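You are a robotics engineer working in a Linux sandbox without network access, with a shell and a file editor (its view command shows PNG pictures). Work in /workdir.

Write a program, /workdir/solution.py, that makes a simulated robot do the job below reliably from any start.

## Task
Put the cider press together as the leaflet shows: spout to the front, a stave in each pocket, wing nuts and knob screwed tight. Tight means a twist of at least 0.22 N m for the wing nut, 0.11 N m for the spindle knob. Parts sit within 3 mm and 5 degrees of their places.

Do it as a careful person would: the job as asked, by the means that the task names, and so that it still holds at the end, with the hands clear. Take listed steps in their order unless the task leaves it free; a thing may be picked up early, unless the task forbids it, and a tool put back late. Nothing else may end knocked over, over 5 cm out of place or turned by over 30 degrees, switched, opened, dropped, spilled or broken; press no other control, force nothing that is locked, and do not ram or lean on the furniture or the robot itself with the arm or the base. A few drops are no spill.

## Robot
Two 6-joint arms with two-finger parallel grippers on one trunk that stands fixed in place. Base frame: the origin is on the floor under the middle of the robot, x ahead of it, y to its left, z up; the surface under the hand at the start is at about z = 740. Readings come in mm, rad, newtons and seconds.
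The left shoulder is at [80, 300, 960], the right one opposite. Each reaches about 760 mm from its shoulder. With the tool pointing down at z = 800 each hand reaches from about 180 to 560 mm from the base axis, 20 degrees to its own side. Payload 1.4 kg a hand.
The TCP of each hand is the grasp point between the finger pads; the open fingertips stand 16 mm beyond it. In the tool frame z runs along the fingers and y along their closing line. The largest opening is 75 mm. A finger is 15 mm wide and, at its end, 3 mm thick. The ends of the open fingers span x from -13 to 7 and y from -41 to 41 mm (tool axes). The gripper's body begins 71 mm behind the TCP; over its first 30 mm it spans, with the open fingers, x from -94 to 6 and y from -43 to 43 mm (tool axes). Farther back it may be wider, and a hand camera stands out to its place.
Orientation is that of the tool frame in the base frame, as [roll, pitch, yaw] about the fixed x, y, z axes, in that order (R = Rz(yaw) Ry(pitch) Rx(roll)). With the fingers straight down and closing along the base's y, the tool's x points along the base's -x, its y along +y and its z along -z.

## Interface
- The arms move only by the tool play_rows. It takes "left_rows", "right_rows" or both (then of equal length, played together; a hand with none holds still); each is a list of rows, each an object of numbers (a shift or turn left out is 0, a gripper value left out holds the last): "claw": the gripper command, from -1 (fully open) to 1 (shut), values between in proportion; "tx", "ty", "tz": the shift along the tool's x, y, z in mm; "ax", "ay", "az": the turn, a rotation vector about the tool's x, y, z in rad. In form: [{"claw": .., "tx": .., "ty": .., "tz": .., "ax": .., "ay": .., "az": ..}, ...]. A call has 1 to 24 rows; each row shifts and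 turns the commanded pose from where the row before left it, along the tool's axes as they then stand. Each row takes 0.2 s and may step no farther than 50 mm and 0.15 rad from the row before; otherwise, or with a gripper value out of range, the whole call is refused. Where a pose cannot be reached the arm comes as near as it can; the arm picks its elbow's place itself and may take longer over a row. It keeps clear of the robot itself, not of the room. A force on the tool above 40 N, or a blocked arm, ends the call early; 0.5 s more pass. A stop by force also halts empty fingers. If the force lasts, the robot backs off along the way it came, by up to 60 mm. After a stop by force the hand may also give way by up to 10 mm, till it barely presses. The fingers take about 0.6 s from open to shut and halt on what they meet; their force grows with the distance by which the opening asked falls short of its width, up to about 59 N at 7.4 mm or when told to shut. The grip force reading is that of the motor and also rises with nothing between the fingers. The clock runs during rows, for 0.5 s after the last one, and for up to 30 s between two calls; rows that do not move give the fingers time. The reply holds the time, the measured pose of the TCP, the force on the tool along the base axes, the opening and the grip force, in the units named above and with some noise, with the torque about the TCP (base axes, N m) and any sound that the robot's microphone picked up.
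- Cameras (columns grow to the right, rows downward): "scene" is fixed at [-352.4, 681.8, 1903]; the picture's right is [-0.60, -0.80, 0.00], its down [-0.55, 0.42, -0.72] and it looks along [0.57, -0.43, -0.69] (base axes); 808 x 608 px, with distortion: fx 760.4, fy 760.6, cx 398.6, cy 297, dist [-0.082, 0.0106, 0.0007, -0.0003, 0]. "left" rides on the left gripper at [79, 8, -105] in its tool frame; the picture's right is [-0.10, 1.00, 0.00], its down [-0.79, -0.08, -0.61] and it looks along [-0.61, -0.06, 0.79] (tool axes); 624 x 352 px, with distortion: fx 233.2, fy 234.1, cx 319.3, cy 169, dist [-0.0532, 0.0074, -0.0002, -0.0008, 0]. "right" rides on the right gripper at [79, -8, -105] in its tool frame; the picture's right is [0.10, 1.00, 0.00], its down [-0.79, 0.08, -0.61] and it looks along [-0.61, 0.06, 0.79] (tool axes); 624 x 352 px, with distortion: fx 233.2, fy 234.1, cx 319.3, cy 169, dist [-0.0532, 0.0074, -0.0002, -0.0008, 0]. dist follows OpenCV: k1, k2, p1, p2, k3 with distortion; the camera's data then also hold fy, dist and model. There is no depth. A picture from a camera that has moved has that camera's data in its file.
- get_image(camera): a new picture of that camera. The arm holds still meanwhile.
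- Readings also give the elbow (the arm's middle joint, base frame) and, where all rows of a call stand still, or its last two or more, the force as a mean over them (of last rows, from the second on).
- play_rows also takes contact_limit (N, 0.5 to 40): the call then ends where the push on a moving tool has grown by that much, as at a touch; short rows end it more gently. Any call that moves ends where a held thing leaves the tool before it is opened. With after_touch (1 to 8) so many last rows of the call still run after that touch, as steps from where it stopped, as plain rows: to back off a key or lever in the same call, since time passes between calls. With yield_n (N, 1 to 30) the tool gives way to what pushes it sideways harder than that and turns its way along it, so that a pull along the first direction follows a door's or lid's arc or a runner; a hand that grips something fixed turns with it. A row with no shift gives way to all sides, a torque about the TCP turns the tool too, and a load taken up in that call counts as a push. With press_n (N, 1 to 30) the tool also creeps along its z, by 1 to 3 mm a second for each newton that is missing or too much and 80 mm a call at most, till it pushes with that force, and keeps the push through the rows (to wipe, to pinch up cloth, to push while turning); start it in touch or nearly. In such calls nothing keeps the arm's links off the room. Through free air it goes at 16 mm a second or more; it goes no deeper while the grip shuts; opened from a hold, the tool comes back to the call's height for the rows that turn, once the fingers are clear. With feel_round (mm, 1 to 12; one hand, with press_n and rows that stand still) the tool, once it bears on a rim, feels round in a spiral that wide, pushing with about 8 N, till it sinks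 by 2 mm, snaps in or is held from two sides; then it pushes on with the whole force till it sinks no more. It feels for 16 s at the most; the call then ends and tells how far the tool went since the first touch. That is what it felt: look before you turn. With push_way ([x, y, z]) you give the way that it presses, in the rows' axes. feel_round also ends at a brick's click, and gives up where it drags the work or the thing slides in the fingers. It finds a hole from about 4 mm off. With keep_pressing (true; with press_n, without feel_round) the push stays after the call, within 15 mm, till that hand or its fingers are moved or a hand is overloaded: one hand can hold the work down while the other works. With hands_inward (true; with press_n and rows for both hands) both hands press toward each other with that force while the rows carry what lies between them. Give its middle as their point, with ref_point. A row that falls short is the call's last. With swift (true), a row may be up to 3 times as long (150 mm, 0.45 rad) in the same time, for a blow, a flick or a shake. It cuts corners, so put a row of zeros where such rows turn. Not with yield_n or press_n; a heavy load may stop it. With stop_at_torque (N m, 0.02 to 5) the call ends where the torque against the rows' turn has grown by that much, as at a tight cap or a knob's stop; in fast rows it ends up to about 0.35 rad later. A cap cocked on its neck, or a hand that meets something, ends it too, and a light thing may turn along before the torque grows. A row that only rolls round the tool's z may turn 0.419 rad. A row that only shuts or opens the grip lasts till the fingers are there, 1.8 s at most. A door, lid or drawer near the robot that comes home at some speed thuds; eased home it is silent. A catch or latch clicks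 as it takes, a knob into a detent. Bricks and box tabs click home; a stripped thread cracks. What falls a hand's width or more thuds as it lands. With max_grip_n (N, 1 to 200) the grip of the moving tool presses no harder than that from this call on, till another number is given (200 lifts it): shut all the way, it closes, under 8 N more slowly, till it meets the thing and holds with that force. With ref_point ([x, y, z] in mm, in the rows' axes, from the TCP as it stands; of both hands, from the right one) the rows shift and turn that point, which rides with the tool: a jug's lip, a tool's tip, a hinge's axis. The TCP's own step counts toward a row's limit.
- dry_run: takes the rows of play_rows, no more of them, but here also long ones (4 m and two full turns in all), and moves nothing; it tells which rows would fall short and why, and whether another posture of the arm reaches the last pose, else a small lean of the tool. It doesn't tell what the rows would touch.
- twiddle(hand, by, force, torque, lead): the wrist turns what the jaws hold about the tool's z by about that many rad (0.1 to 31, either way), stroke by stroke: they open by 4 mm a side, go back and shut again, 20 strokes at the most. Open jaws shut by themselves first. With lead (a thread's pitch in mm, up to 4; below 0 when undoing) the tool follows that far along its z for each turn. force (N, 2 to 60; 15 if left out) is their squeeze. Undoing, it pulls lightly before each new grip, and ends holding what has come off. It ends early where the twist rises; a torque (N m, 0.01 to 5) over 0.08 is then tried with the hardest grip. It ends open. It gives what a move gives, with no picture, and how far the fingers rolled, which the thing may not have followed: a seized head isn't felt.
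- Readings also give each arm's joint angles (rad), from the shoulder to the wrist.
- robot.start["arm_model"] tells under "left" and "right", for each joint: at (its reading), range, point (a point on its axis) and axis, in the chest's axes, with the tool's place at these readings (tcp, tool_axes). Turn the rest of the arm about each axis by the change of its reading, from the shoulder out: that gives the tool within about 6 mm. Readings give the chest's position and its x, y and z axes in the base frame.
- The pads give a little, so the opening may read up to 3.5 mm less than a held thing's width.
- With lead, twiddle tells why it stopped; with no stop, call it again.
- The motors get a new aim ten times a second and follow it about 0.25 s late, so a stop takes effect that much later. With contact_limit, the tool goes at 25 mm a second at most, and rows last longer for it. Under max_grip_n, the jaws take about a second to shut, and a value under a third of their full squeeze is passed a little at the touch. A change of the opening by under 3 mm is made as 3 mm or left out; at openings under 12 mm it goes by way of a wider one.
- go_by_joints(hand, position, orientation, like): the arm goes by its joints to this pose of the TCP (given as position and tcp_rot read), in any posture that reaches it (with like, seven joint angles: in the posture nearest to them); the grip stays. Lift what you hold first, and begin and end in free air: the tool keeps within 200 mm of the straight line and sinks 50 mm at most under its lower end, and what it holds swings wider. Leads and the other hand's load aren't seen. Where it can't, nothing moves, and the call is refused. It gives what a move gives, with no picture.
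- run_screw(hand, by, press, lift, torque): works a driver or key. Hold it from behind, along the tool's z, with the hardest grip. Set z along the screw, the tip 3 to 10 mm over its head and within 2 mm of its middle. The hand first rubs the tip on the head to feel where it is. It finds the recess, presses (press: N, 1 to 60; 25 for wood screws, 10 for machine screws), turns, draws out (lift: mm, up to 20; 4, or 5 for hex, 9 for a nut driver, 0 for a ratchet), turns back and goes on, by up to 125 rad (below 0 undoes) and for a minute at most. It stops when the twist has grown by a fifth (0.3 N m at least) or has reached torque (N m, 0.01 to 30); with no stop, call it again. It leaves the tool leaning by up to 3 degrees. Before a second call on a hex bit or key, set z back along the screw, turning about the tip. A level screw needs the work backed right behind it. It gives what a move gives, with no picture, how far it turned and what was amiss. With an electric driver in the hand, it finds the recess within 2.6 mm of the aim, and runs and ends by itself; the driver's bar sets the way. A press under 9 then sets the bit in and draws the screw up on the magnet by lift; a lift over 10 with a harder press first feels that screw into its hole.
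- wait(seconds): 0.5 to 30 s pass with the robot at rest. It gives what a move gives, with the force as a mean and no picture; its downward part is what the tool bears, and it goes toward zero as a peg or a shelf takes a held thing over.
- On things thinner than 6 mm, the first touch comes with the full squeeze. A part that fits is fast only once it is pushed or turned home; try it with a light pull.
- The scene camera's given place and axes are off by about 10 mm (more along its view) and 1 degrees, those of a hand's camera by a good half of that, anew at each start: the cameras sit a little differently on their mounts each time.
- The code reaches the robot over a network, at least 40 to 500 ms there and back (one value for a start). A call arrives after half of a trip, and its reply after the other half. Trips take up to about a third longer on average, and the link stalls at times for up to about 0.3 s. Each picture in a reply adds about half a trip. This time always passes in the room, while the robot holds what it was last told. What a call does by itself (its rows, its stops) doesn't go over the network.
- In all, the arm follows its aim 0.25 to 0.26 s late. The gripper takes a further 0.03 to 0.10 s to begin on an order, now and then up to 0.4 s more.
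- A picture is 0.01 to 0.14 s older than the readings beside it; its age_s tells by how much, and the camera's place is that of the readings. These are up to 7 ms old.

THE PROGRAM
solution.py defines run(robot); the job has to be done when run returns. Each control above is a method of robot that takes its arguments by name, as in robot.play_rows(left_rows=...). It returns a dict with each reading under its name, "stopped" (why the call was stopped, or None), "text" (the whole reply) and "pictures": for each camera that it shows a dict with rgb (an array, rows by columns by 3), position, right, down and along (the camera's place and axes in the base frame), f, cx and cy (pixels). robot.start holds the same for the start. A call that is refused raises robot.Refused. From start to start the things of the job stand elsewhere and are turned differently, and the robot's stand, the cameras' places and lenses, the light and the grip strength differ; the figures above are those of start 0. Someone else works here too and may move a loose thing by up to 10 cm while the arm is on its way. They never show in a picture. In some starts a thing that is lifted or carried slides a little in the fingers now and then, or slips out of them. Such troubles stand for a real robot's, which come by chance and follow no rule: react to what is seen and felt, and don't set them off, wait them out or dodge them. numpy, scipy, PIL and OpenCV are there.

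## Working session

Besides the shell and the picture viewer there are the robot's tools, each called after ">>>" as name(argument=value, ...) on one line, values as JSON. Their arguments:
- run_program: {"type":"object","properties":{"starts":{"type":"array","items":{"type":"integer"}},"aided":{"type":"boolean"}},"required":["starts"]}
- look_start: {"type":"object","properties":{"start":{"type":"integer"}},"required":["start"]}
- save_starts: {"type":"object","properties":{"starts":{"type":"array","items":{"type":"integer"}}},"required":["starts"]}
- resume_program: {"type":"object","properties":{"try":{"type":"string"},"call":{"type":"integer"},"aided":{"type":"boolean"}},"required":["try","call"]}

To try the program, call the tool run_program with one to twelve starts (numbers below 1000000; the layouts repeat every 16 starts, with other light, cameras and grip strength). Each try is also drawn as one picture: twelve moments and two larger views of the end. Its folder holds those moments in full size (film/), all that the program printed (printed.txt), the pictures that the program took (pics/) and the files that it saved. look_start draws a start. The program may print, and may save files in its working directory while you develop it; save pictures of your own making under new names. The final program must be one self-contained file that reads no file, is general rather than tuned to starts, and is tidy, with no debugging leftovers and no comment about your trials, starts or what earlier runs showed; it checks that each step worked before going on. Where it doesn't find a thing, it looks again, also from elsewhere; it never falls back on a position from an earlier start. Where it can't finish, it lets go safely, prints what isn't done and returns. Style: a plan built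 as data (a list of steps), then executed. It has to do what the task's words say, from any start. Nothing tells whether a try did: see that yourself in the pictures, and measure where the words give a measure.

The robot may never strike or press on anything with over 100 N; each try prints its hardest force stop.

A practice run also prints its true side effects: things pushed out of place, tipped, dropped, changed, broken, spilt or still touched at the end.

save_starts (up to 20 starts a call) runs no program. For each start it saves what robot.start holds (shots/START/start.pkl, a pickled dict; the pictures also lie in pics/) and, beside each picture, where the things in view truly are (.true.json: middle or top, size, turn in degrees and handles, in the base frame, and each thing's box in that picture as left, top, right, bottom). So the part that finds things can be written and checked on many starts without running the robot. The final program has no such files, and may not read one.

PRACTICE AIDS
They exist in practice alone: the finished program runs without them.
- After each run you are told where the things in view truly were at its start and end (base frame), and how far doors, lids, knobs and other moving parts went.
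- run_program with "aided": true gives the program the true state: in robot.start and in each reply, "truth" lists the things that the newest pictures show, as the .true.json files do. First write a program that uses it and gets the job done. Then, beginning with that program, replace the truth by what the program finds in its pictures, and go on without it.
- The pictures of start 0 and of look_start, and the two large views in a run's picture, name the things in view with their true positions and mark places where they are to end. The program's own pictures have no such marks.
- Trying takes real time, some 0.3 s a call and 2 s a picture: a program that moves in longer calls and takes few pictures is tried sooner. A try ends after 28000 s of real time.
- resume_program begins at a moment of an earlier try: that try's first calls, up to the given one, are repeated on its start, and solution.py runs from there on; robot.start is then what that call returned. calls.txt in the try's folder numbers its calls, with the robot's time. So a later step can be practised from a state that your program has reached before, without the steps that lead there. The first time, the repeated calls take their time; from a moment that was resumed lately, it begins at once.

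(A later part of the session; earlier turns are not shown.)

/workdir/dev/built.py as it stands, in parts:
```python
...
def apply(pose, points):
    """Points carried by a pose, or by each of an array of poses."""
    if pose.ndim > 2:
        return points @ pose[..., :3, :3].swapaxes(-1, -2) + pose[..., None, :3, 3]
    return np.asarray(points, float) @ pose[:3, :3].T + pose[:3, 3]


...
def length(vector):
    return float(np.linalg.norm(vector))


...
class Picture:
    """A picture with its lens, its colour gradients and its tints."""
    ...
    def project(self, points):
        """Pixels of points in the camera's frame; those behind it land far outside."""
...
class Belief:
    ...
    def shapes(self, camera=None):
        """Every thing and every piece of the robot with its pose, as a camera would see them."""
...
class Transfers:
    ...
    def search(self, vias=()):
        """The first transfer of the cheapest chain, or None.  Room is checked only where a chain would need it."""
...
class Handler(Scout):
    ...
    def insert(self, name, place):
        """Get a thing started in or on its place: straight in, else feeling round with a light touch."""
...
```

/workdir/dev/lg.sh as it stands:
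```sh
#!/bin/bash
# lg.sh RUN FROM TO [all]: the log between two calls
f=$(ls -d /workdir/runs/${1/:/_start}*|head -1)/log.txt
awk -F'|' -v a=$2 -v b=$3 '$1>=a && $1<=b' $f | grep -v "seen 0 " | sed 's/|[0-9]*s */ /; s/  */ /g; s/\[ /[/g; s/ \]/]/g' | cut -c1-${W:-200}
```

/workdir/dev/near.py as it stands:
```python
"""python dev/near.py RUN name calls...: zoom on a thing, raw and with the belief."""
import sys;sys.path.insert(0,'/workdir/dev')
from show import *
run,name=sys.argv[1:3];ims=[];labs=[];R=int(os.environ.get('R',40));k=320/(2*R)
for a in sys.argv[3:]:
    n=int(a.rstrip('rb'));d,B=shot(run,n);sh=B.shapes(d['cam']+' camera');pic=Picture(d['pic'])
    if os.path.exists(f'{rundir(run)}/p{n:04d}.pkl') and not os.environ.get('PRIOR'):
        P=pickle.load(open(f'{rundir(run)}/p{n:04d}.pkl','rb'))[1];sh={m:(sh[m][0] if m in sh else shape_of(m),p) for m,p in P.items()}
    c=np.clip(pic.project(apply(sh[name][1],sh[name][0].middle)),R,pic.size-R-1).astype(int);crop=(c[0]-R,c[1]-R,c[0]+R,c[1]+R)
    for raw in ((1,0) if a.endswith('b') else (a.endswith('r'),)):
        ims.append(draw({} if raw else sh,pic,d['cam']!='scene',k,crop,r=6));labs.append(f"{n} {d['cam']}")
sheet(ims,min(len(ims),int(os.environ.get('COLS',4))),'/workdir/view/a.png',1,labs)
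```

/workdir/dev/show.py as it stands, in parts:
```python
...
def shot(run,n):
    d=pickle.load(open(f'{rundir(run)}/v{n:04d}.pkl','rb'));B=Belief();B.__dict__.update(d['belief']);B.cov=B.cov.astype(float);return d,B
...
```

View /workdir/view/a.png

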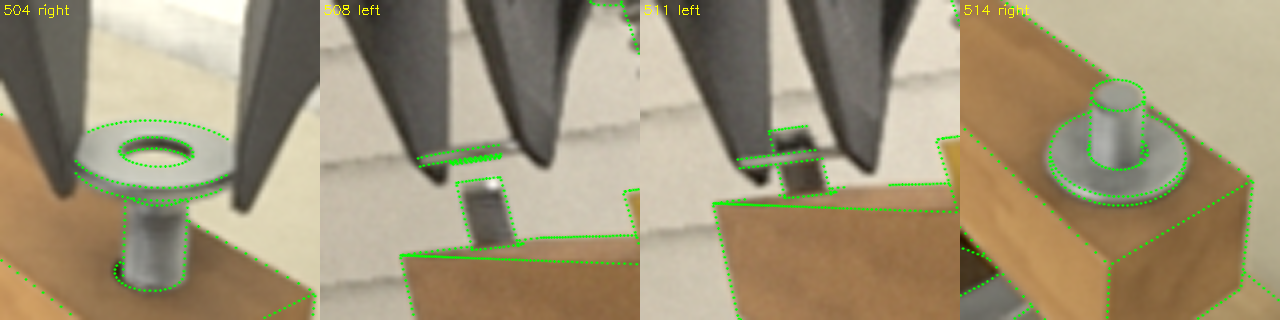

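```bash
cd /workdir; W=150 dev/lg.sh 052:156 666 760 | grep -vE "lag|(base|yoke|pan|hoop|plate|rack|rest|cradle|wheel|stave .|leaflet) (ok|NO) sup" | head -120
```

```text
666 wait 0 {'seconds': 0.5} l [449.1 56.7 994.] F[0.5 -0.9 1.2] T[0.0, 0.02, 0.0] w74.9 r [292.8 -351. 1086.3] F[-0.5 0. -0.9] T[0.01, -0.02, 0.01] w7
666 CHECKPOINT 16 rss 562 cpu 273
666 FETCH nut 1 left w 45 tilt 10 at [367.5 167.5 749.5]
666 travel left
667 play 24 l [352.4 124.8 915.8] F[4.9 -3. 0.2] T[0.02, 0.03, 0.04] w56.9
668 play 9 l [353.6 141.8 813.7] F[-0.1 -1.5 -0.2] T[-0.02, 0.02, 0.02] w56.9
669 L nut 1 ok sup 0.70 seen 96 sur 4 [1.2 -0. -0.1] [-6. -1.7 2.]
670 play 5 l [356.2 146.5 786.6] F[-1. -0.7 -0.2] T[0.01, -0.02, -0.01] w56.9
671 L nut 1 ok sup 0.66 seen 114 sur 1 [-0.4 0.6 -0.1] [0.6 0.4 1.1]
672 play 4 l [357.2 146.7 763.9] F[0. 0.1 -0.1] T[0.02, 0.01, -0.02] w56.9
673 play 1 l [356.4 147.8 762.8] F[0.7 -1.2 1.2] T[0.01, 0.02, 0.0] w44.4
674 play 4 l [357.8 147.9 782.2] F[-0.5 -0.3 -2.3] T[-0.04, -0.02, 0.03] w44.4
675 L nut 1 ok sup 0.63 seen 121 sur 1 [0.1 0.7 -0.4] [1.1 -0.2 0.8]
675 hold nut 1 left True [0.3 0. -0.7] [-0.8 0.7 0.]
675 PUT nut 1 base [0. -102. 213.1] yaw 105 tilt 86 drop 9
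675 travel left
676 play 24 l [436. 61.8 989.5] F[1.1 -0.2 -1.6] T[0.04, 0.05, -0.03] w44.4
677 play 20 l [480. -52.5 1001.5] F[-1.5 1.4 -0.1] T[0.01, 0.03, 0.03] w44.4
678 L washer 2 ok sup 0.57 seen 17 sur 7 [0.3 -0. -0.6] [-1.8 -0.1 -0.4]
678 L nut 1 ok sup 0.66 seen 120 sur 3 [-0.1 -0.2 -0.1] [-1.3 0.2 0.2]
678 hold nut 1 left True [0.1 -0. -0.1] [-0.1 -0.7 -0.1]
679 play 2 l [480. -55.4 985.8] F[2.9 -5.1 -0.4] T[-0.04, 0.01, -0.04] w44.4
680 L washer 2 NO sup 0.60 seen 7 sur 0 [0.1 0. -0.1] [-0.1 -0.2 0.]
680 L nut 2 ok sup 0.60 seen 54 sur 10 [-0.6 0.8 0.6] [-0.4 -0.5 0.7]
680 L nut 1 ok sup 0.47 seen 120 sur 1 [0. -0.2 -0.] [-0.6 -0.4 -0.8]
680 hold nut 1 left True [0.2 -0. -0.1] [0.2 -1. 0.1]
681 play 24 r [480.1 -180. 996.] F[-0.2 0.1 0.] T[-0.04, 0.03, 0.0] w74.9
682 play 3 r [480.7 -181.6 995.1] F[1. 0.4 -0.4] T[-0.02, -0.02, 0.02] w74.9
683 R nut 1 NO sup 0.49 seen 34 sur 2 [0.1 -0.4 0.1] [0. -0.8 -1.2]
683 hold nut 1 right False [0.2 -0. -0.1] [0.2 -1. 0.1]
684 play 9 r [588.9 -178.1 1012.7] F[-1. 0.4 0.2] T[-0.01, -0.02, 0.01] w74.9
685 play 3 r [588.4 -178.3 1012.9] F[-1.4 0.8 -1.1] T[-0.03, 0.01, -0.02] w74.9
686 play 3 r [587.5 -178.7 1009.6] F[3.1 -1.1 0.2] T[0.0, 0.01, -0.02] w74.9
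687 R nut 1 ok sup 0.75 seen 38 sur 11 [-0.2 -0.7 1.6] [0.9 -0.7 -1.5]
687 hold nut 1 right True [-0.6 -0.1 0.6] [0.8 -0.9 0.4]
688 play 3 l [478.8 -56.3 984.9] F[-1.2 0.7 -0.8] T[0.03, 0.0, -0.03] w44.4
689 play 1 l [478.8 -56.3 981.8] F[3.3 -5.4 -0.1] T[0.05, 0.06, 0.02] w44.4
690 play 5 l [478.7 -56.3 979.4] F[-0.9 0.6 4.9] T[0.07, 0.05, -0.08] w44.4
691 play 13 l [483.5 -48.8 981.3] F[0.1 -1. 2.] T[0.02, -0.02, 0.06] w44.4
692 play 4 l [484.5 -49.3 986.2] F[0.2 0.3 -1.1] T[-0.05, -0.02, -0.02] w44.4 heard: thud
693 play 11 l [478.8 -55. 980.6] F[-0.6 2.3 -0.2] T[0.0, 0.02, -0.02] w44.4
694 L nut 2 ok sup 0.59 seen 64 sur 5 [-0.4 0.5 0.3] [0.3 -0.4 0.5]
694 L nut 1 ok sup 0.61 seen 108 sur 1 [-0. -0. -0.3] [-0.4 0.1 0.1]
694 hold nut 1 left True [-0.4 -0.1 0.7] [0.8 -1.1 0.3]
695 play 13 r [488.9 -199.4 997.9] F[0.8 0. 0.] T[0.01, -0.01, 0.02] w74.9
696 R nut 1 ok sup 0.61 seen 42 sur 1 [0. 0.6 -0.3] [0. 0.2 0.8]
696 hold nut 1 right True [-0.2 -0. 0.4] [0.5 -1.1 0.2]
697 play 1 l [480.4 -55.9 982.2] F[3.2 -5.4 -1.4] T[0.04, 0.02, 0.08] w44.4
698 play 5 l [478. -57.4 975.3] F[-0.8 -0.5 3.] T[0.01, 0.09, 0.03] w44.4
699 play 24 l [477.8 -57.7 975.1] F[-2.7 3.5 1.3] T[0.09, -0.05, -0.09] w44.4
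700 play 1 l [478.1 -57.3 975.3] F[-0.6 1.4 2.1] T[0.07, 0.04, -0.07] w44.4
701 play 13 l [483. -47.7 977.2] F[0.7 -0.8 1.6] T[-0.04, -0.09, 0.06] w44.4
702 play 4 l [483. -48.1 979.] F[2.4 -1.5 -2.5] T[-0.07, -0.1, 0.03] w44.4
703 play 2 l [482.9 -48.1 977.6] F[0.3 -1. 1.1] T[0.11, 0.04, -0.02] w44.4
704 play 2 l [482.5 -48.6 977.7] F[-0.4 0.3 0.3] T[0.03, 0.01, 0.02] w73.4
705 play 6 l [454.6 -32.5 1013.1] F[1.5 0.1 -0.8] T[-0.01, -0.03, -0.02] w73.4
706 L washer 2 NO sup 0.22 seen 33 sur 3 [-0. 0.1 -0.4] [-0.7 -0.1 -0.2]
706 L nut 1 ok sup 0.68 seen 110 sur 1 [0.4 -0.8 1.1] [0.2 0.6 1.7]
706 off nut 1 [-0.2 0. 0.2] [0.6 -0.3 -44.5]
707 play 24 l [293.6 349.2 1088.5] F[-0.3 -0.4 -1.7] T[-0.02, 0.02, -0.02] w73.4
708 play 1 l [293.6 349.2 1088.5] F[0. -1.2 -0.5] T[0.0, -0.03, 0.02] w73.4
708 travel right
709 play 11 r [477.8 -69.7 986.9] F[-1.7 -1.6 -0.3] T[0.0, -0.05, 0.02] w57.8
710 R nut 1 ok sup 0.66 seen 97 sur 2 [-0.5 0.5 0.1] [-0.6 0.5 -1.2]
711 play 5 r [492.5 -61.3 956.8] F[-1.6 -0.3 -1.3] T[0.03, 0.0, 0.02] w57.8
712 R nut 1 ok sup 0.68 seen 102 sur 1 [-0.3 -0. -0.2] [0.2 0.2 -0.1]
713 play 10 r [497.7 -63. 966.2] F[-1.5 -0.2 0.4] T[-0.02, 0.01, -0.01] w57.8
714 play 2 r [498.9 -64.2 965.9] F[-1.5 0.4 -0.7] T[-0.04, -0.05, -0.01] w57.8
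715 play 1 r [497. -64.4 963.8] F[1.9 0.2 -0.5] T[-0.01, -0.01, -0.02] w57.8
716 play 1 r [497.3 -64.6 963.5] F[0. -0.5 -0.6] T[0.07, 0.02, 0.02] w16.9
717 play 19 {'stop_at_torque': 0.22} r [492.2 -56.7 953.3] F[-1.1 -2.4 0.1] T[0.02, -0.17, 0.03] w16.8
718 play 1 r [492.7 -56.3 956.2] F[-0.8 -1.3 -1.] T[0.0, 0.05, 0.02] w57.6
719 R nut 1 ok sup 0.65 seen 102 sur 1 [-0.4 -0.1 -0.1] [0.2 0.3 -3.8]
720 play 22 r [502.1 -63. 973.2] F[-1.8 -0.8 0.] T[-0.06, 0.02, -0.03] w57.6
721 play 2 r [503.5 -63.5 971.6] F[-2. -0.1 -1.2] T[0.01, 0.01, -0.02] w57.6
722 play 1 r [503.6 -63.5 971.6] F[0.8 0.6 1.] T[-0.09, 0.12, 0.06] w16.7
723 play 22 {'stop_at_torque': 0.22} r [492.6 -56.8 954.5] F[-1.5 -2.2 0.6] T[-0.05, 0.1, -0.01] w16.7
724 play 1 r [493.1 -56.6 954.6] F[0.8 0.7 0.5] T[-0.02, -0.01, -0.01] w58.2
725 R nut 1 ok sup 0.70 seen 102 sur 1 [0.3 0.1 -0.] [-0.4 -0.4 -0.6]
726 play 8 r [495.4 -55. 955.9] F[0.2 1.1 0.] T[-0.03, 0.03, 0.02] w58.2
727 play 2 r [495.4 -56.2 954.7] F[1. 1.8 0.7] T[-0.04, 0.04, 0.01] w58.2
728 play 1 r [494.7 -57.4 954.4] F[0.7 -0.2 0.] T[-0.02, -0.05, 0.01] w16.8
729 play 8 {'stop_at_torque': 0.22} r [491.6 -56.4 954.7] F[-1.9 -2.9 0.] T[0.05, -0.12, 0.05] w16.7
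730 play 1 r [492.6 -55.1 955.] F[-0.2 -0.8 -0.2] T[0.02, 0.02, 0.0] w58.4
731 R nut 1 ok sup 0.64 seen 102 sur 1 [0. 0.1 -0.] [0.2 0.6 -4.3]
732 play 22 r [502.2 -62.5 972.5] F[-1.5 0.3 0.5] T[-0.01, 0.04, -0.01] w58.4
733 play 2 r [503.1 -63.3 971.3] F[-2.4 1.2 -0.6] T[-0.03, 0.02, -0.01] w58.4
734 play 1 r [503.6 -62.9 971.8] F[-0.3 0.6 -0.4] T[-0.11, 0.16, 0.01] w16.7
735 play 22 {'stop_at_torque': 0.22} r [492.2 -57. 955.] F[-0.9 -2. 0.5] T[-0.05, -0.06, 0.05] w16.7
736 play 1 r [493. -56.4 954.5] F[1. -0.2 0.7] T[-0.01, 0.03, 0.02] w58.1
737 R nut 1 ok sup 0.70 seen 102 sur 1 [-0.3 -0. -0.1] [0.2 0.2 -1.]
738 play 8 r [494.7 -54.9 955.1] F[0.5 1.1 -0.1] T[-0.02, 0.07, -0.01] w58.1
739 play 2 r [494.3 -56.4 953.6] F[-1. 0.5 -0.5] T[0.0, 0.0, -0.05] w58.1
740 play 1 r [494.4 -57.5 953.8] F[-0.8 -0.4 0.3] T[0.13, -0.11, -0.01] w16.7
741 play 8 {'stop_at_torque': 0.22} r [491.2 -56.2 954.5] F[-1.7 -3.1 -0.1] T[0.08, -0.12, 0.06] w16.7
742 play 1 r [492.3 -55.2 955.7] F[-0.8 -0.8 0.1] T[0.04, 0.04, 0.03] w58.4
743 R nut 1 ok sup 0.65 seen 101 sur 1 [-0.2 -0.2 0.] [-0.1 0.1 -4.2]
744 play 22 r [501.6 -62.5 971.1] F[-1.1 0.2 -0.2] T[0.0, -0.02, 0.04] w58.4
745 play 2 r [503.3 -63.2 970.9] F[-3.1 0.7 -0.5] T[-0.03, -0.04, -0.03] w58.4
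746 play 1 r [503.9 -62.9 970.8] F[-2.2 0.5 0.4] T[0.04, -0.07, -0.01] w16.7
747 play 22 {'stop_at_torque': 0.22} r [492.4 -57.1 954.] F[-0.1 -2.4 -0.6] T[-0.15, 0.02, 0.07] w16.7
748 play 1 r [493.1 -56.4 955.7] F[-1.7 -1.6 -0.5] T[0.02, -0.02, 0.01] w58.3
749 R nut 1 ok sup 0.67 seen 104 sur 1 [0.2 -0.1 0.] [-0.5 -0.3 -0.7]
750 play 8 r [494.4 -55.3 955.2] F[0.8 0.7 1.] T[0.0, 0.01, -0.02] w58.3
751 play 1 r [494.6 -57.1 952.6] F[-0.3 -1.2 -0.6] T[-0.03, -0.06, -0.01] w58.3
752 play 1 r [494.4 -57.4 952.6] F[-0.9 0.2 0.4] T[0.1, -0.01, 0.04] w17.2
753 play 8 {'stop_at_torque': 0.22} r [491.1 -56. 953.] F[-0.9 -1.3 0.4] T[-0.04, 0.05, 0.04] w16.7
754 play 1 r [491.6 -55.8 954.9] F[-1. -1.7 -1.] T[0.01, 0.01, 0.01] w58.1
755 R nut 1 ok sup 0.65 seen 103 sur 1 [0.2 0. -0.2] [0.4 0.3 -3.6]
756 play 22 r [503.3 -61.7 971.] F[4.2 0.5 2.1] T[-0.02, 0.04, -0.02] w58.1
757 play 2 r [503.4 -62.9 970.7] F[-0.1 0.2 1.4] T[-0.02, 0.01, 0.03] w58.1
758 play 2 r [502. -63.8 967.2] F[-2.2 0.2 -0.1] T[-0.03, 0.0, -0.02] w58.1
759 play 2 r [502.8 -62.5 970.] F[6.8 0.4 0.6] T[0.08, 0.05, 0.01] w58.1
760 play 1 r [503.9 -63.4 969.8] F[0.4 -0.3 0.8] T[-0.03, 0.05, 0.07] w16.7
```

```bash
cd /workdir; R=50 python dev/near.py 052:156 "washer 2" 678r 680r 683r 687r 694r 696r 706r 712r
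```

```text
(no output)
```

View /workdir/view/a.png

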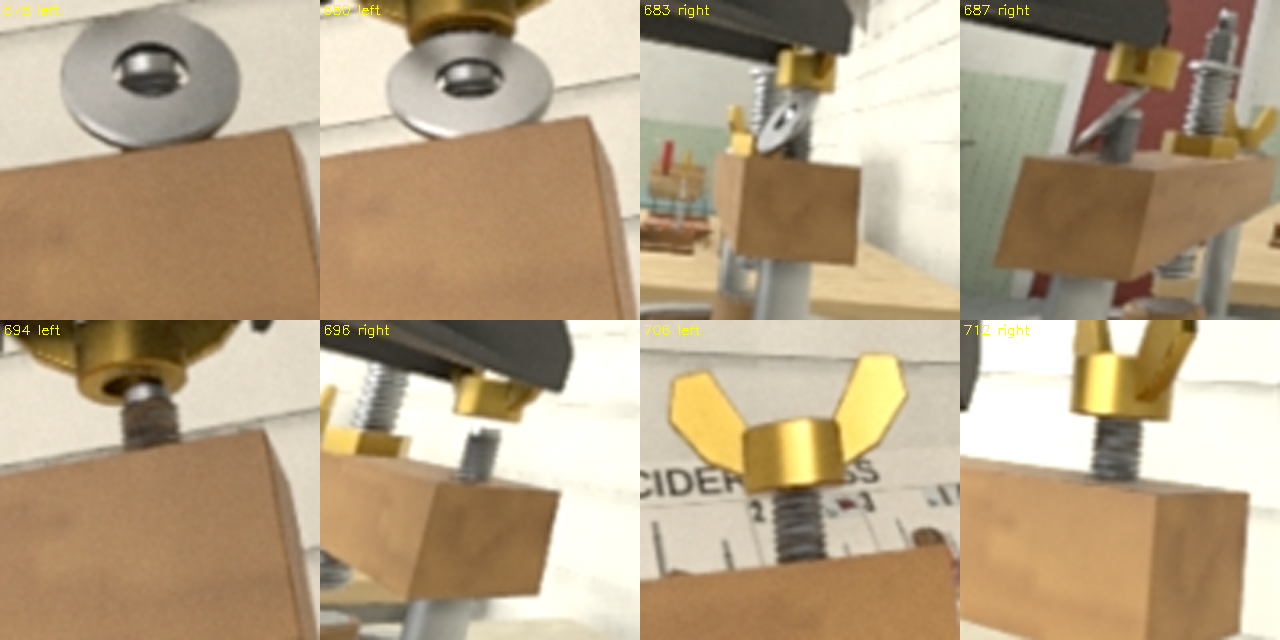

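```bash
cd /workdir; python - <<'E'
import sys;sys.path.insert(0,'/workdir/dev')
from show import *
import glob
out=[]
for f in sorted(glob.glob('runs/052_start156/v*.pkl')):
    n=int(f[-8:-4])
    if 511<n<680:
        d,B=shot('052:156',n);sh=B.shapes(d['cam']+' camera');pic=Picture(d['pic'])
        p=apply(sh['washer 2'][1],np.zeros(3));c=pic.project(p)
        if p[2]>0 and (c>0).all() and (c<pic.size).all(): out.append((n,d['cam'][0],round(length(p))))
print(out)
E
W=150 dev/lg.sh 052:156 515 545 | grep -vE "lag|(base|yoke|pan|hoop|plate|rack|rest|cradle|wheel|stave .|leaflet) (ok|NO) sup" | head -60; grep -n "heard" runs/052_start156/log.txt | sed 's/  */ /g' | cut -c1-30,100-200
```

```text
[(514, 'r', 181), (541, 'l', 327), (544, 'l', 301), (546, 'l', 283), (551, 'l', 331), (557, 'l', 331), (563, 'l', 332), (570, 'l', 331), (575, 'l', 331), (581, 'l', 330), (587, 'l', 329), (594, 'l', 329), (601, 'l', 330), (608, 'l', 330), (616, 'l', 330), (629, 'l', 330), (636, 'l', 330), (662, 'l', 270), (665, 'l', 223), (678, 'l', 116)]
515 wait 0 {'seconds': 0.5} l [588.2 63.8 998.5] F[-1.3 0.8 0.] T[-0.01, -0.02, 0.04] w75.0 r [484.7 -74.4 1005.4] F[-1.2 0.3 -1.2] T[-0.02, -0.02, -0
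515 CHECKPOINT 15 rss 562 cpu 253
515 FETCH nut 2 left w 45 tilt 25 at [360.5 -45.2 740.]
516 play 19 r [295.3 -352. 1087.9] F[-0.2 0.1 0.2] T[0.0, -0.06, 0.06] w49.9
516 travel left
517 play 24 l [407.4 -14.9 1009.9] F[-3.4 2.8 -1.2] T[-0.06, -0.03, -0.03] w57.0
518 play 21 l [340.1 -61.7 823.3] F[-0.2 0.1 -0.3] T[-0.01, 0.01, 0.01] w57.0
519 L nut 2 ok sup 0.62 seen 107 sur 1 [-0.7 0.1 0.4] [0.3 -0.1 0.7]
520 play 4 l [345.6 -61.4 793.2] F[-4.1 5.7 1.6] T[0.01, 0.03, 0.02] w57.0
521 L nut 2 ok sup 0.60 seen 116 sur 1 [0. 0.2 0.2] [0.7 -0.1 0.]
522 play 3 l [353. -58. 772.9] F[-0.6 -0.4 -1.] T[-0.01, -0.04, 0.03] w57.0
523 play 1 l [352. -57.8 770.4] F[3.6 -5.8 -1.3] T[0.0, 0.02, 0.05] w57.0
524 play 1 l [352.3 -57. 769.9] F[-0.1 -0.2 0.5] T[0.01, -0.01, 0.03] w44.4
525 play 4 l [352.3 -57.2 788.1] F[0.5 -0.8 -1.1] T[-0.02, 0.01, -0.01] w44.4
526 L nut 2 ok sup 0.50 seen 119 sur 1 [-0.1 0.3 0.3] [-0.9 0.6 -1.5]
526 hold nut 2 left True [-0.8 0. -1.3] [0.5 -0.2 0.5]
526 PUT nut 2 base [0. 102. 213.1] yaw 105 tilt 25 drop 9
526 travel left
527 play 23 l [491. 149.6 1006.6] F[7.9 -3.9 2.9] T[0.02, 0.05, -0.04] w44.4
528 L nut 2 ok sup 0.70 seen 119 sur 4 [0.1 -0.8 -0.5] [-0.2 -1.6 2.7]
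528 hold nut 2 left True [-0.2 -0.2 0.3] [-1.4 -0.1 -0.9]
529 play 4 l [489.6 149.3 990.1] F[1.7 -1.6 0.5] T[0.0, -0.01, -0.01] w44.4
530 L nut 2 ok sup 0.66 seen 121 sur 2 [0. -0.4 -0.2] [0. -0.7 1.2]
530 hold nut 2 left True [-0.3 -0.3 0.4] [-1.9 -0.1 -1.2]
531 play 23 r [584.2 26.9 1000.9] F[-2.3 -0.3 -0.6] T[-0.02, 0.04, -0.03] w74.9
532 R washer 1 ok sup 0.64 seen 33 sur 4 [-0.6 0. 0.2] [1.3 0.9 0.6]
532 R nut 2 ok sup 0.75 seen 44 sur 3 [-0.1 0.6 0.5] [0.3 0.1 -1.]
532 hold nut 2 right True [-0. -0.3 -0.1] [-1.5 -0. -0.9]
533 play 2 l [489.7 150.6 987.9] F[1.9 -1.4 0.8] T[-0.02, 0.03, 0.04] w44.4
534 play 1 l [489.7 149.7 986.9] F[1.5 -1.4 -0.2] T[0.01, 0.0, 0.02] w44.4
535 play 4 l [487.9 150.1 983.7] F[1.8 -1.2 4.2] T[0.03, 0.03, -0.01] w44.4
536 play 13 l [491.2 154.7 980.9] F[-0.9 -0.6 1.6] T[0.04, -0.05, 0.05] w44.4
537 play 4 l [491.3 154.5 981.9] F[-2.3 0.1 -4.3] T[0.13, -0.12, 0.04] w44.4
538 play 2 l [491.2 154.2 981.6] F[1.8 -0.4 1.4] T[0.04, 0.06, 0.02] w44.4
539 play 2 l [491.4 154.4 981.2] F[1.5 -0.6 0.7] T[0.02, 0.01, -0.01] w73.4
540 play 6 l [483.1 160.6 1028.9] F[0.3 -0.8 1.] T[-0.06, -0.04, 0.02] w73.4
541 L nut 2 ok sup 0.64 seen 106 sur 2 [-0.3 -1.1 -1.4] [-0.6 1.2 -2.]
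541 off nut 2 [-0.7 -0.6 -0.2] [-0.6 0.9 -46.9]
542 play 23 r [293.8 -351. 1087.1] F[1. 1.2 -1.3] T[0.0, -0.07, -0.04] w74.9
542 travel left
543 play 7 l [481. 156.9 1004.8] F[1.7 -0.5 0.9] T[0.02, 0.05, 0.0] w58.4
544 L nut 2 ok sup 0.70 seen 124 sur 0 [-0. 0.2 0.4] [-0.1 0.1 -0.2]
545 play 5 l [490.4 152.5 971.9] F[0.7 0. 1.7] T[0.04, 0.01, -0.03] w58.4
1671:692|3431s play 4 l [484.5ud
```

```bash
cd /workdir; R=25 python dev/near.py 052:156 "washer 2" 514r 541r 544r 546r 551r 636r 662r 665r; W=150 dev/lg.sh 052:156 655 666 | grep -vE "lag|(ok|NO) sup" 
```

```text
655 play 2 l [488.8 144.7 966.7] F[2.9 -3.1 0.5] T[0.01, 0.48, 0.66] w16.7
656 play 2 l [489. 145.4 966.5] F[3.1 -3.4 3.] T[0.11, 0.52, 0.77] w16.7
657 play 1 l [488.3 146.1 968.3] F[-0.1 0.1 -0.6] T[0.01, -0.05, 0.07] w57.8
658 play 6 l [477.1 138.6 1017.8] F[-1.5 0.8 -0.6] T[-0.01, 0.01, 0.01] w57.8
659 INSPECT hoop
660 play 24 l [419.9 127.1 988.8] F[2.2 -1.2 1.9] T[-0.01, -0.01, 0.08] w74.9
661 play 9 l [415.5 108.1 982.] F[0.1 -0.7 0.1] T[0.0, 0.01, 0.03] w74.9
662 INSPECT hoop
663 play 24 l [449. 56.7 993.7] F[-7.7 4.8 -4.7] T[0.03, -0.03, -0.07] w74.9
664 play 3 l [449.1 56.7 994.] F[1.4 -0.2 0.3] T[-0.01, 0.02, -0.04] w74.9
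665 TRUED hoop [0.1 1.3 112.] [0.1 0.5 86.1] yaw 10.2
666 wait 0 {'seconds': 0.5} l [449.1 56.7 994.] F[0.5 -0.9 1.2] T[0.0, 0.02, 0.0] w74.9 r [292.8 -351. 1086.3] F[-0.5 0. -0.9] T[0.01, -0.02, 0.01] w7
666 CHECKPOINT 16 rss 562 cpu 273
666 FETCH nut 1 left w 45 tilt 10 at [367.5 167.5 749.5]
666 travel left
```

View /workdir/view/a.png

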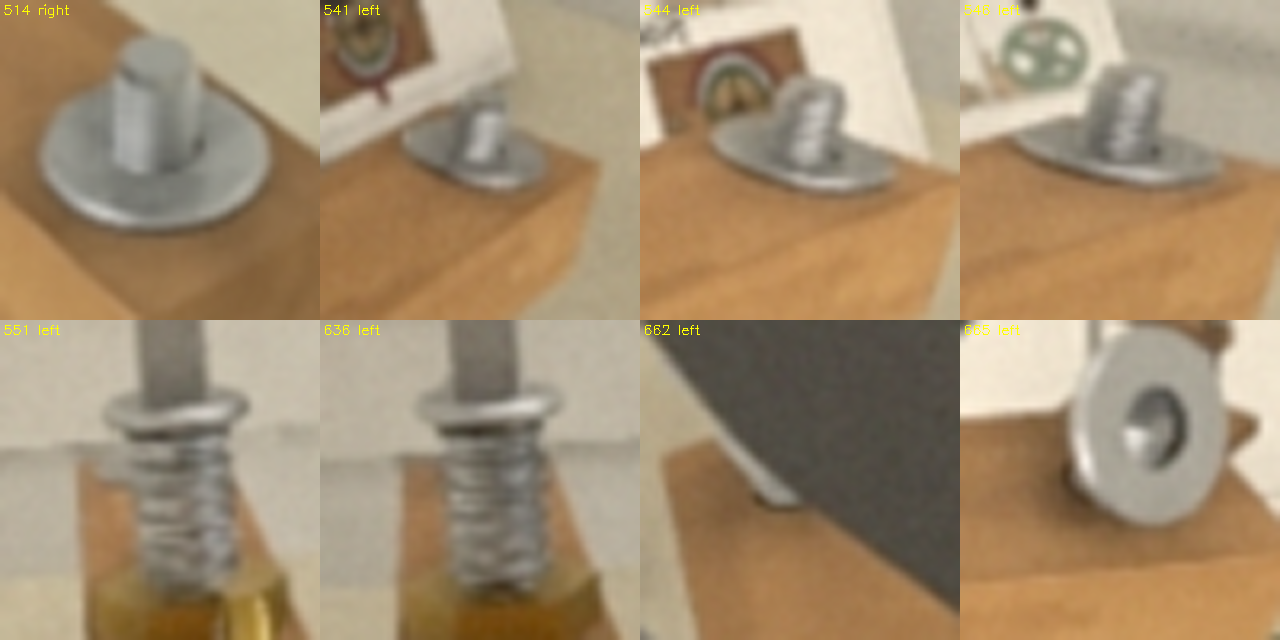

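```bash
cd /workdir; R=25 python dev/near.py 052:156 "washer 2" 557r 563r 570r 575r 581r 587r 594r 601r 608r 616r 629r 662r; W=150 dev/lg.sh 052:156 546 636 | grep -vE "lag|(ok|NO) sup|twist" | awk 'NR%1==0' | grep -E "torque|stopped|leant|heard"
```

```text
549 play 24 {'stop_at_torque': 0.22} l [497. 154. 969.8] F[-1.8 0.6 0.6] T[0.01, -0.05, 0.05] w17.8
555 play 24 {'stop_at_torque': 0.22} l [497.1 154.4 970.6] F[-2.5 0.6 0.1] T[0.06, 0.1, 0.08] w16.6
561 play 24 {'stop_at_torque': 0.22} l [497. 155.1 969.3] F[-1.7 0. 0.8] T[-0.07, 0.03, 0.05] w16.6
568 play 24 {'stop_at_torque': 0.22} l [497.2 154.6 968.] F[-2.8 -0.1 -0.3] T[-0.06, -0.01, 0.03] w16.6
573 play 24 {'stop_at_torque': 0.22} l [497.3 154.6 967.4] F[-1.9 -0.2 0.4] T[-0.04, 0.01, 0.02] w16.6
579 play 24 {'stop_at_torque': 0.22} l [497.4 156. 965.5] F[-0.9 -0.6 0.4] T[0.04, -0.18, 0.03] w16.7
585 play 24 {'stop_at_torque': 0.22} l [496.9 153.6 967.8] F[-2.4 0.6 0.6] T[-0.03, 0.03, 0.08] w16.6
592 play 24 {'stop_at_torque': 0.22} l [497.2 154.8 963.6] F[-2.8 -0.2 -0.3] T[0.04, -0.1, 0.04] w16.7
599 play 24 {'stop_at_torque': 0.22} l [497.5 155.9 962.7] F[-2.8 0.4 -0.4] T[-0.01, -0.25, 0.03] w16.7
606 play 24 {'stop_at_torque': 0.22} l [497.4 155.3 962.6] F[-3.5 0.6 -0.1] T[-0.02, -0.22, -0.01] w16.7
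614 play 24 {'stop_at_torque': 0.22} l [497.3 157.7 962.4] F[-3.5 0.2 -0.5] T[0.21, -0.08, 0.01] w16.7
627 play 24 {'stop_at_torque': 0.22} l [497.4 154.6 962.8] F[-2.2 0.2 0.] T[0.03, -0.1, 0.02] w16.6
633 play 8 {'stop_at_torque': 0.22} l [496.9 154.5 964.4] F[1.5 -0.7 0.6] T[-0.02, -0.15, 0.1] w17.0 stopped in row 5 (left hand): the torque grew by 
```

View /workdir/view/a.png

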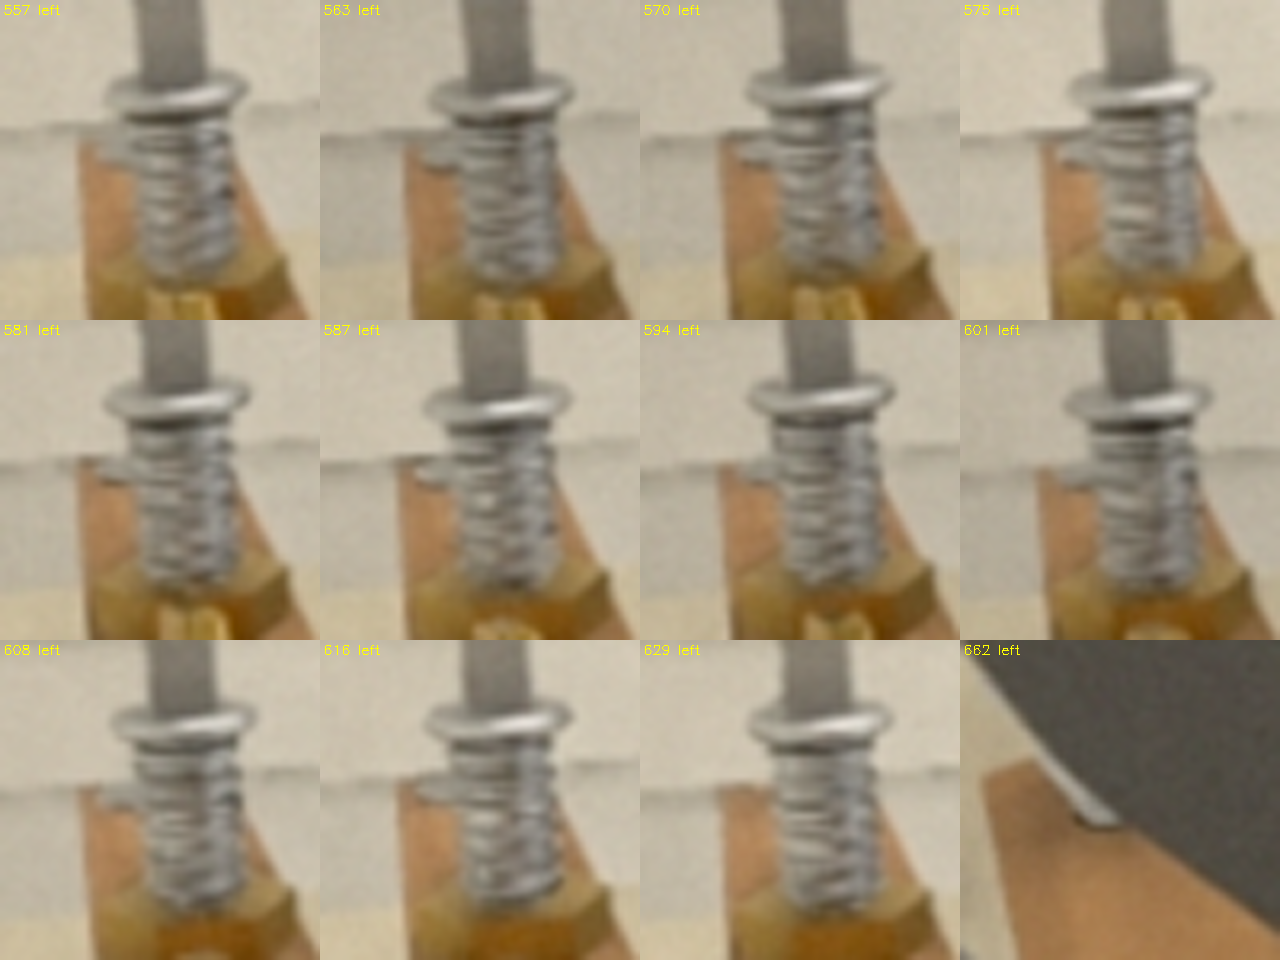

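```bash
cd /workdir; W=190 dev/lg.sh 052:156 608 634 | grep -vE "(base|yoke|pan|hoop|plate|rack|rest|cradle|wheel|stave .|leaflet) (ok|NO) sup"; cat dev/t70.py; cat src/c_hand.py
```

```text
608 L nut 2 ok sup 0.54 seen 115 sur 3 [0.3 0.2 0.] [1.3 -0.2 -2.6]
609 play 24 l [494.3 144.5 966.2] F[-0.8 0.2 0.2] T[-0.01, 0.01, -0.02] w57.5
610 play 2 l [493.7 143.7 968.4] F[-1.3 1.3 -0.4] T[0.01, 0.02, 0.0] w57.5
611 play 3 l [491.9 143.6 962.3] F[1.5 -0.2 0.9] T[-0.01, 0.02, -0.01] w57.5
612 play 2 l [492. 144.2 963.1] F[1.4 -0.5 -0.3] T[-0.02, 0.01, 0.01] w57.5
613 play 1 l [489.9 142.8 964.] F[0.4 0.2 0.6] T[0.05, 0.18, -0.03] w16.7
614 play 24 {'stop_at_torque': 0.22} l [497.3 157.7 962.4] F[-3.5 0.2 -0.5] T[0.21, -0.08, 0.01] w16.7
615 play 1 l [498.9 154.3 964.5] F[-1.7 0.1 -0.6] T[0.07, 0.02, 0.04] w58.2
616 L nut 2 ok sup 0.51 seen 115 sur 1 [-0.4 -0. 0.3] [0.5 -0.1 -3.4]
617 play 24 l [494.3 144.7 966.4] F[-1.7 2.1 -1.] T[-0.03, 0.0, -0.01] w58.2
618 play 2 l [493.8 143. 966.7] F[0.4 0.6 -0.4] T[-0.05, 0.04, -0.01] w58.2
619 play 3 l [491.7 143.9 962.5] F[1. -1.1 0.7] T[-0.06, 0.0, 0.02] w58.2
620 play 1 l [499.4 138.8 974.3] F[2.8 -0.8 3.3] T[-0.02, -0.02, 0.05] w0.0
621 play 1 l [494. 140.8 969.8] F[5. -3.2 0.9] T[-0.11, -0.05, 0.04] w57.7
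622 L nut 2 ok sup 0.67 seen 111 sur 4 [0.1 -0.4 -0.3] [1.1 -0.7 -33.6]
623 play 2 l [494.5 142.8 965.2] F[-1.7 0.5 -1.6] T[-0.03, -0.04, 0.07] w57.7
624 play 2 l [494.4 143.5 967.] F[-1.2 1.3 -0.6] T[-0.01, -0.03, 0.03] w57.7
625 play 3 l [493.2 145.6 962.8] F[1.8 -1.2 0.] T[0.03, 0.01, 0.03] w57.7
626 play 1 l [492.6 147. 964.4] F[-2. 1.7 -0.1] T[-0.02, -0.03, 0.02] w16.6
627 play 24 {'stop_at_torque': 0.22} l [497.4 154.6 962.8] F[-2.2 0.2 0.] T[0.03, -0.1, 0.02] w16.6
628 play 1 l [498.6 154. 963.3] F[-1.4 0. -0.6] T[0.02, 0.04, 0.02] w57.8
629 L nut 2 ok sup 0.50 seen 110 sur 3 [0.5 0.2 0.3] [-0.1 -1. 4.3]
630 play 8 l [496.8 155. 963.5] F[2.4 1. -0.3] T[-0.02, 0.04, 0.01] w57.8
631 play 1 l [494.9 154. 964.3] F[3.9 -0.4 1.2] T[0.03, -0.06, 0.03] w57.8
632 play 1 l [494.4 153.2 965.5] F[-0.9 0.7 -0.8] T[-0.02, -0.04, 0.04] w17.3
633 play 8 {'stop_at_torque': 0.22} l [496.9 154.5 964.4] F[1.5 -0.7 0.6] T[-0.02, -0.15, 0.1] w17.0 stopped in row 5 (left hand): the torque grew by the amount asked; the commanded pose is 
634 play 2 l [496.6 153.1 964.5] F[-3.1 0.5 0.2] T[-0.07, 0.02, 0.29] w17.0
634 twist 2.25 lag [0.3 0.7 -1.1 1.2 0.4 1.6]
import sys;sys.path.insert(0,'/workdir/dev')
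from show import *
np.set_printoptions(precision=1,suppress=True,linewidth=170)
run=sys.argv[1];hand=sys.argv[2]
for n in map(int,sys.argv[3:]):
    d,B=shot(run,n);fr=B.arm(hand)[0]
    print(n,'joints',B.joints[hand]/DEG,'tool',B.pose(hand)[:3,3],'z',B.pose(hand)[:3,2].round(2).tolist(),'x',B.pose(hand)[:3,0].round(2).tolist())
    for nm,(s,p) in zip(['grip',*LIMBS],arm_shapes(fr,B.opening[hand])):
        P=apply(p,s.cloud(7));out=[]
        for t in B.things():
            if B.parent[t]==hand:continue
            dd=shape_of(t).distances(apply(inv(B.pose(t)),P));k=dd.argmin()
            out.append((round(dd[k],1),t,P[k],apply(inv(p),P[k])))
        out.sort(key=lambda o:o[0]);print('  ',nm,*['%s %s %s local%s;'%o for o in out[:2]])
# ---------------------------------------------------------------- the gripper

# Lines that a hand's camera sees on its own open gripper (the right one; the left one is its mirror image).
GRIPPER_LINES = (
    ((5.9, -40.6, 12.8), (6.5, -44.8, -13.3), (5.5, -61.2, -50.0), (3.8, -62.5, -67.6)),
    ((3.9, -37.8, 15.5), (-7.9, -37.3, 12.9), (-44.6, -39.35, -28.5)),
    ((5.8, 40.6, 12.9), (6.2, 44.8, -12.6), (6.3, 62.4, -54.7), (6.15, 62.45, -62.7), (-33.8, 61.9, -63.0)),
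    ((3.4, 37.85, 15.8), (-7.6, 37.3, 13.3), (-56.2, 40.4, -40.8)),
    ((6.65, -27.1, -64.7), (6.6, -6.5, -64.65)), ((3.05, -2.15, -65.0), (5.65, -2.75, -74.3)),
    ((1.2, -63.0, -69.6), (-37.2, -63.1, -69.5)), ((6.15, 62.45, -62.7), (4.0, 44.4, -61.7)),
    ((-1.1, -0.9, -71.0), (-1.0, 17.5, -71.05)), ((6.4, -23.2, -81.15), (6.35, 22.2, -81.1)),
    ((6.35, -23.2, -77.75), (7.2, 22.4, -78.25)))
FULL_OPENING = 75.0
FINGERTIP = 16.0
# Fingers that close to less than this hold nothing.
EMPTY = 0.6


def gripper_wire(hand):
    wires = [np.array(wire) * (1, -SIDE[hand], 1) for wire in GRIPPER_LINES]
    return Shape([], [pair for wire in wires for pair in zip(wire, wire[1:])])


def camera_mount(hand):
    """Where a hand's camera is meant to sit in the tool's frame."""
    along = unit(np.array([-0.609, -0.0605 * SIDE[hand], 0.791]))
    right = unit(np.cross(along, (0, 0, 1.0)))
    return frame(np.c_[right, np.cross(along, right), along], (79, 7.8 * SIDE[hand], -105))


def slab(sections, stuff):
    """A solid through level rectangles, each given as z, (x from, to), (y from, to)."""
    points = np.array([(xs[i], ys[j], z) for z, xs, ys in sections for i, j in ((0, 0), (1, 0), (1, 1), (0, 1))], float)
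    last = 4 * len(sections) - 4
    faces = [[3, 2, 1, 0], [last, last + 1, last + 2, last + 3]]
    for k, i in itertools.product(range(0, last, 4), range(4)):
        a, b = k + i, k + (i + 1) % 4
        faces += [[a, b, b + 4], [a, b + 4, a + 4]]
    return points, faces, stuff


# A finger from root to tip: z, how far back it reaches in x, and its thickness.  Its front is at x = 6.3.
FINGER = ((-70, -93, 25.5), (-53, -93, 25), (-44, -62, 21), (-13, -31, 7.5), (13, -8, 3), (16, -4, 2.5))


@functools.lru_cache(None)
def gripper_shape(opening, grow=0.0):
    """The fingers, the body and the camera, grown all round by a margin."""
    pieces = [block((-94, 7 + grow), (-44 - grow, 44 + grow), (-101, -62 + grow), "black")]
    for sign in (-1, 1):
        pieces.append(slab([(z + grow * (z > 0), (back - grow, 6.3 + grow),
                             sorted((sign * (opening / 2 - grow), sign * (opening / 2 + thick + grow))))
                            for z, back, thick in FINGER], "black"))
    solids = [box((-94, 7), (-44, 44), (-101, -62))]
    solids += [box((back, 6.3), (-opening / 2 - thick, opening / 2 + thick), (z, below[0]))
               for (z, back, thick), below in zip(FINGER, FINGER[1:])]
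    return Shape(pieces, solids=solids)


def boxes(stuff, *ranges):
    return Shape([block(*r, stuff) for r in ranges], solids=[box(*r) for r in ranges])


GRIPPER_BODY = boxes("black", ((-94, 7), (-44, 44), (-101, -62)))
# The upper arm, the forearm, the wrist and the hand's stem with its camera, by the link that carries each.
LIMBS = {1: boxes("black", ((-36, 36), (-42, 42), (-36, 300))),
         2: boxes("black", ((-92, 36), (-38, 38), (-36, 70)), ((-88, -30), (-30, 30), (70, 275))),
         3: boxes("black", ((-50, 36), (-36, 36), (-32, 106)), ((-97, -50), (-35, 35), (32, 108))),
         5: boxes("black", ((-32, 32), (-32, 32), (20, 66)), ((32, 108), (-14, 14), (44, 66)),
                  ((106, 142), (-24, 24), (40, 76)))}
# The robot's own slab, its mast and the feet of its arms.
TRUNK = boxes("black", ((-100, 172), (-447, 447), (783, 860)), ((-85, 15), (-45, 45), (860, 1500)),
              ((20, 142), (238, 362), (860, 1010)), ((20, 142), (-362, -238), (860, 1010)))


@functools.lru_cache(None)
def finger_points(opening):
    """Points on the outlines and faces of both fingers, dense toward the tips."""
    zs, backs, thicks = np.transpose(FINGER)
    points = []
    for z in (16, 14.5, 13, 10, 7, 3, -2, -7, -13, -20, -28, -36, -44, -53, -62, -70):
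        back, thick = np.interp(z, zs, backs), np.interp(z, zs, thicks)
        front = np.interp(z, (13, 16), (6.3, 4))
        for x in np.linspace(back, front, math.ceil((front - back) / (4 if z > 0 else 10)) + 1):
            points += [(x, sign * (opening / 2 + y), z) for sign in (-1, 1) for y in (0, thick)]
    return np.array(points)
```

```bash
cd /workdir; cat > dev/t81.py <<'E'
"""Closings in screw strokes: widths that were out of range."""
import sys,re,glob
for d in sys.argv[1:]:
  for f in sorted(glob.glob(f'runs/{d}*/log.txt')):
    L=[re.sub(' +',' ',l) for l in open(f)];P=[l for l in L if ' play ' in l or 'CHECKPOINT' in l or re.search(r'(nut \d|knob) (ok|NO)',l)]
    step=0;out=[];n=0
    for k,l in enumerate(P):
        if 'CHECKPOINT' in l: step=int(l.split('CHECKPOINT')[1].split()[0]);continue
        if ' play 1 ' in l and step in(15,16,18) and k>3:
            w=float(re.search(r' w([\d.]+)',l).group(1));prev=[x for x in P[:k] if ' play ' in x][-1];w0=float(re.search(r' w([\d.]+)',prev).group(1))
            nx=[x for x in P[k+1:k+4] if ' play ' in x]
            if (56<w0<60 and step<18 or 38<w0<42 and step==18) and w<w0-5 and w<40:
                n+=1
                pos=lambda s:[float(x) for x in re.search(r'[lr] \[([^\]]*)\]',s).group(1).split()]
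                jump=sum((a-b)**2 for a,b in zip(pos(l),pos(prev)))**.5
                if nx and 'stop_at' not in nx[0] or jump>5: out.append(f"{l.split('|')[0]}s{step}:w{w}j{jump:.0f}")
    print(f.split('/')[1],n,*out)
E
python dev/t81.py 050 051 052
```

```text
050_start117 0
051_start132 0
051_start133 50
051_start135 0
051_start140 0
051_start141 63 633s15:w0.0j6
051_start143 49 1012s18:w25.2j0
051_start144 45 627s15:w16.4j9
051_start145 48 766s16:w0.0j2 880s16:w23.9j6
052_start148 59
052_start149 70
052_start150 56
052_start151 42
052_start152 58 1051s18:w25.8j0 1071s18:w24.9j0
052_start154 46 917s18:w25.6j1
052_start156 66 620s15:w0.0j15 981s18:w25.0j1
```

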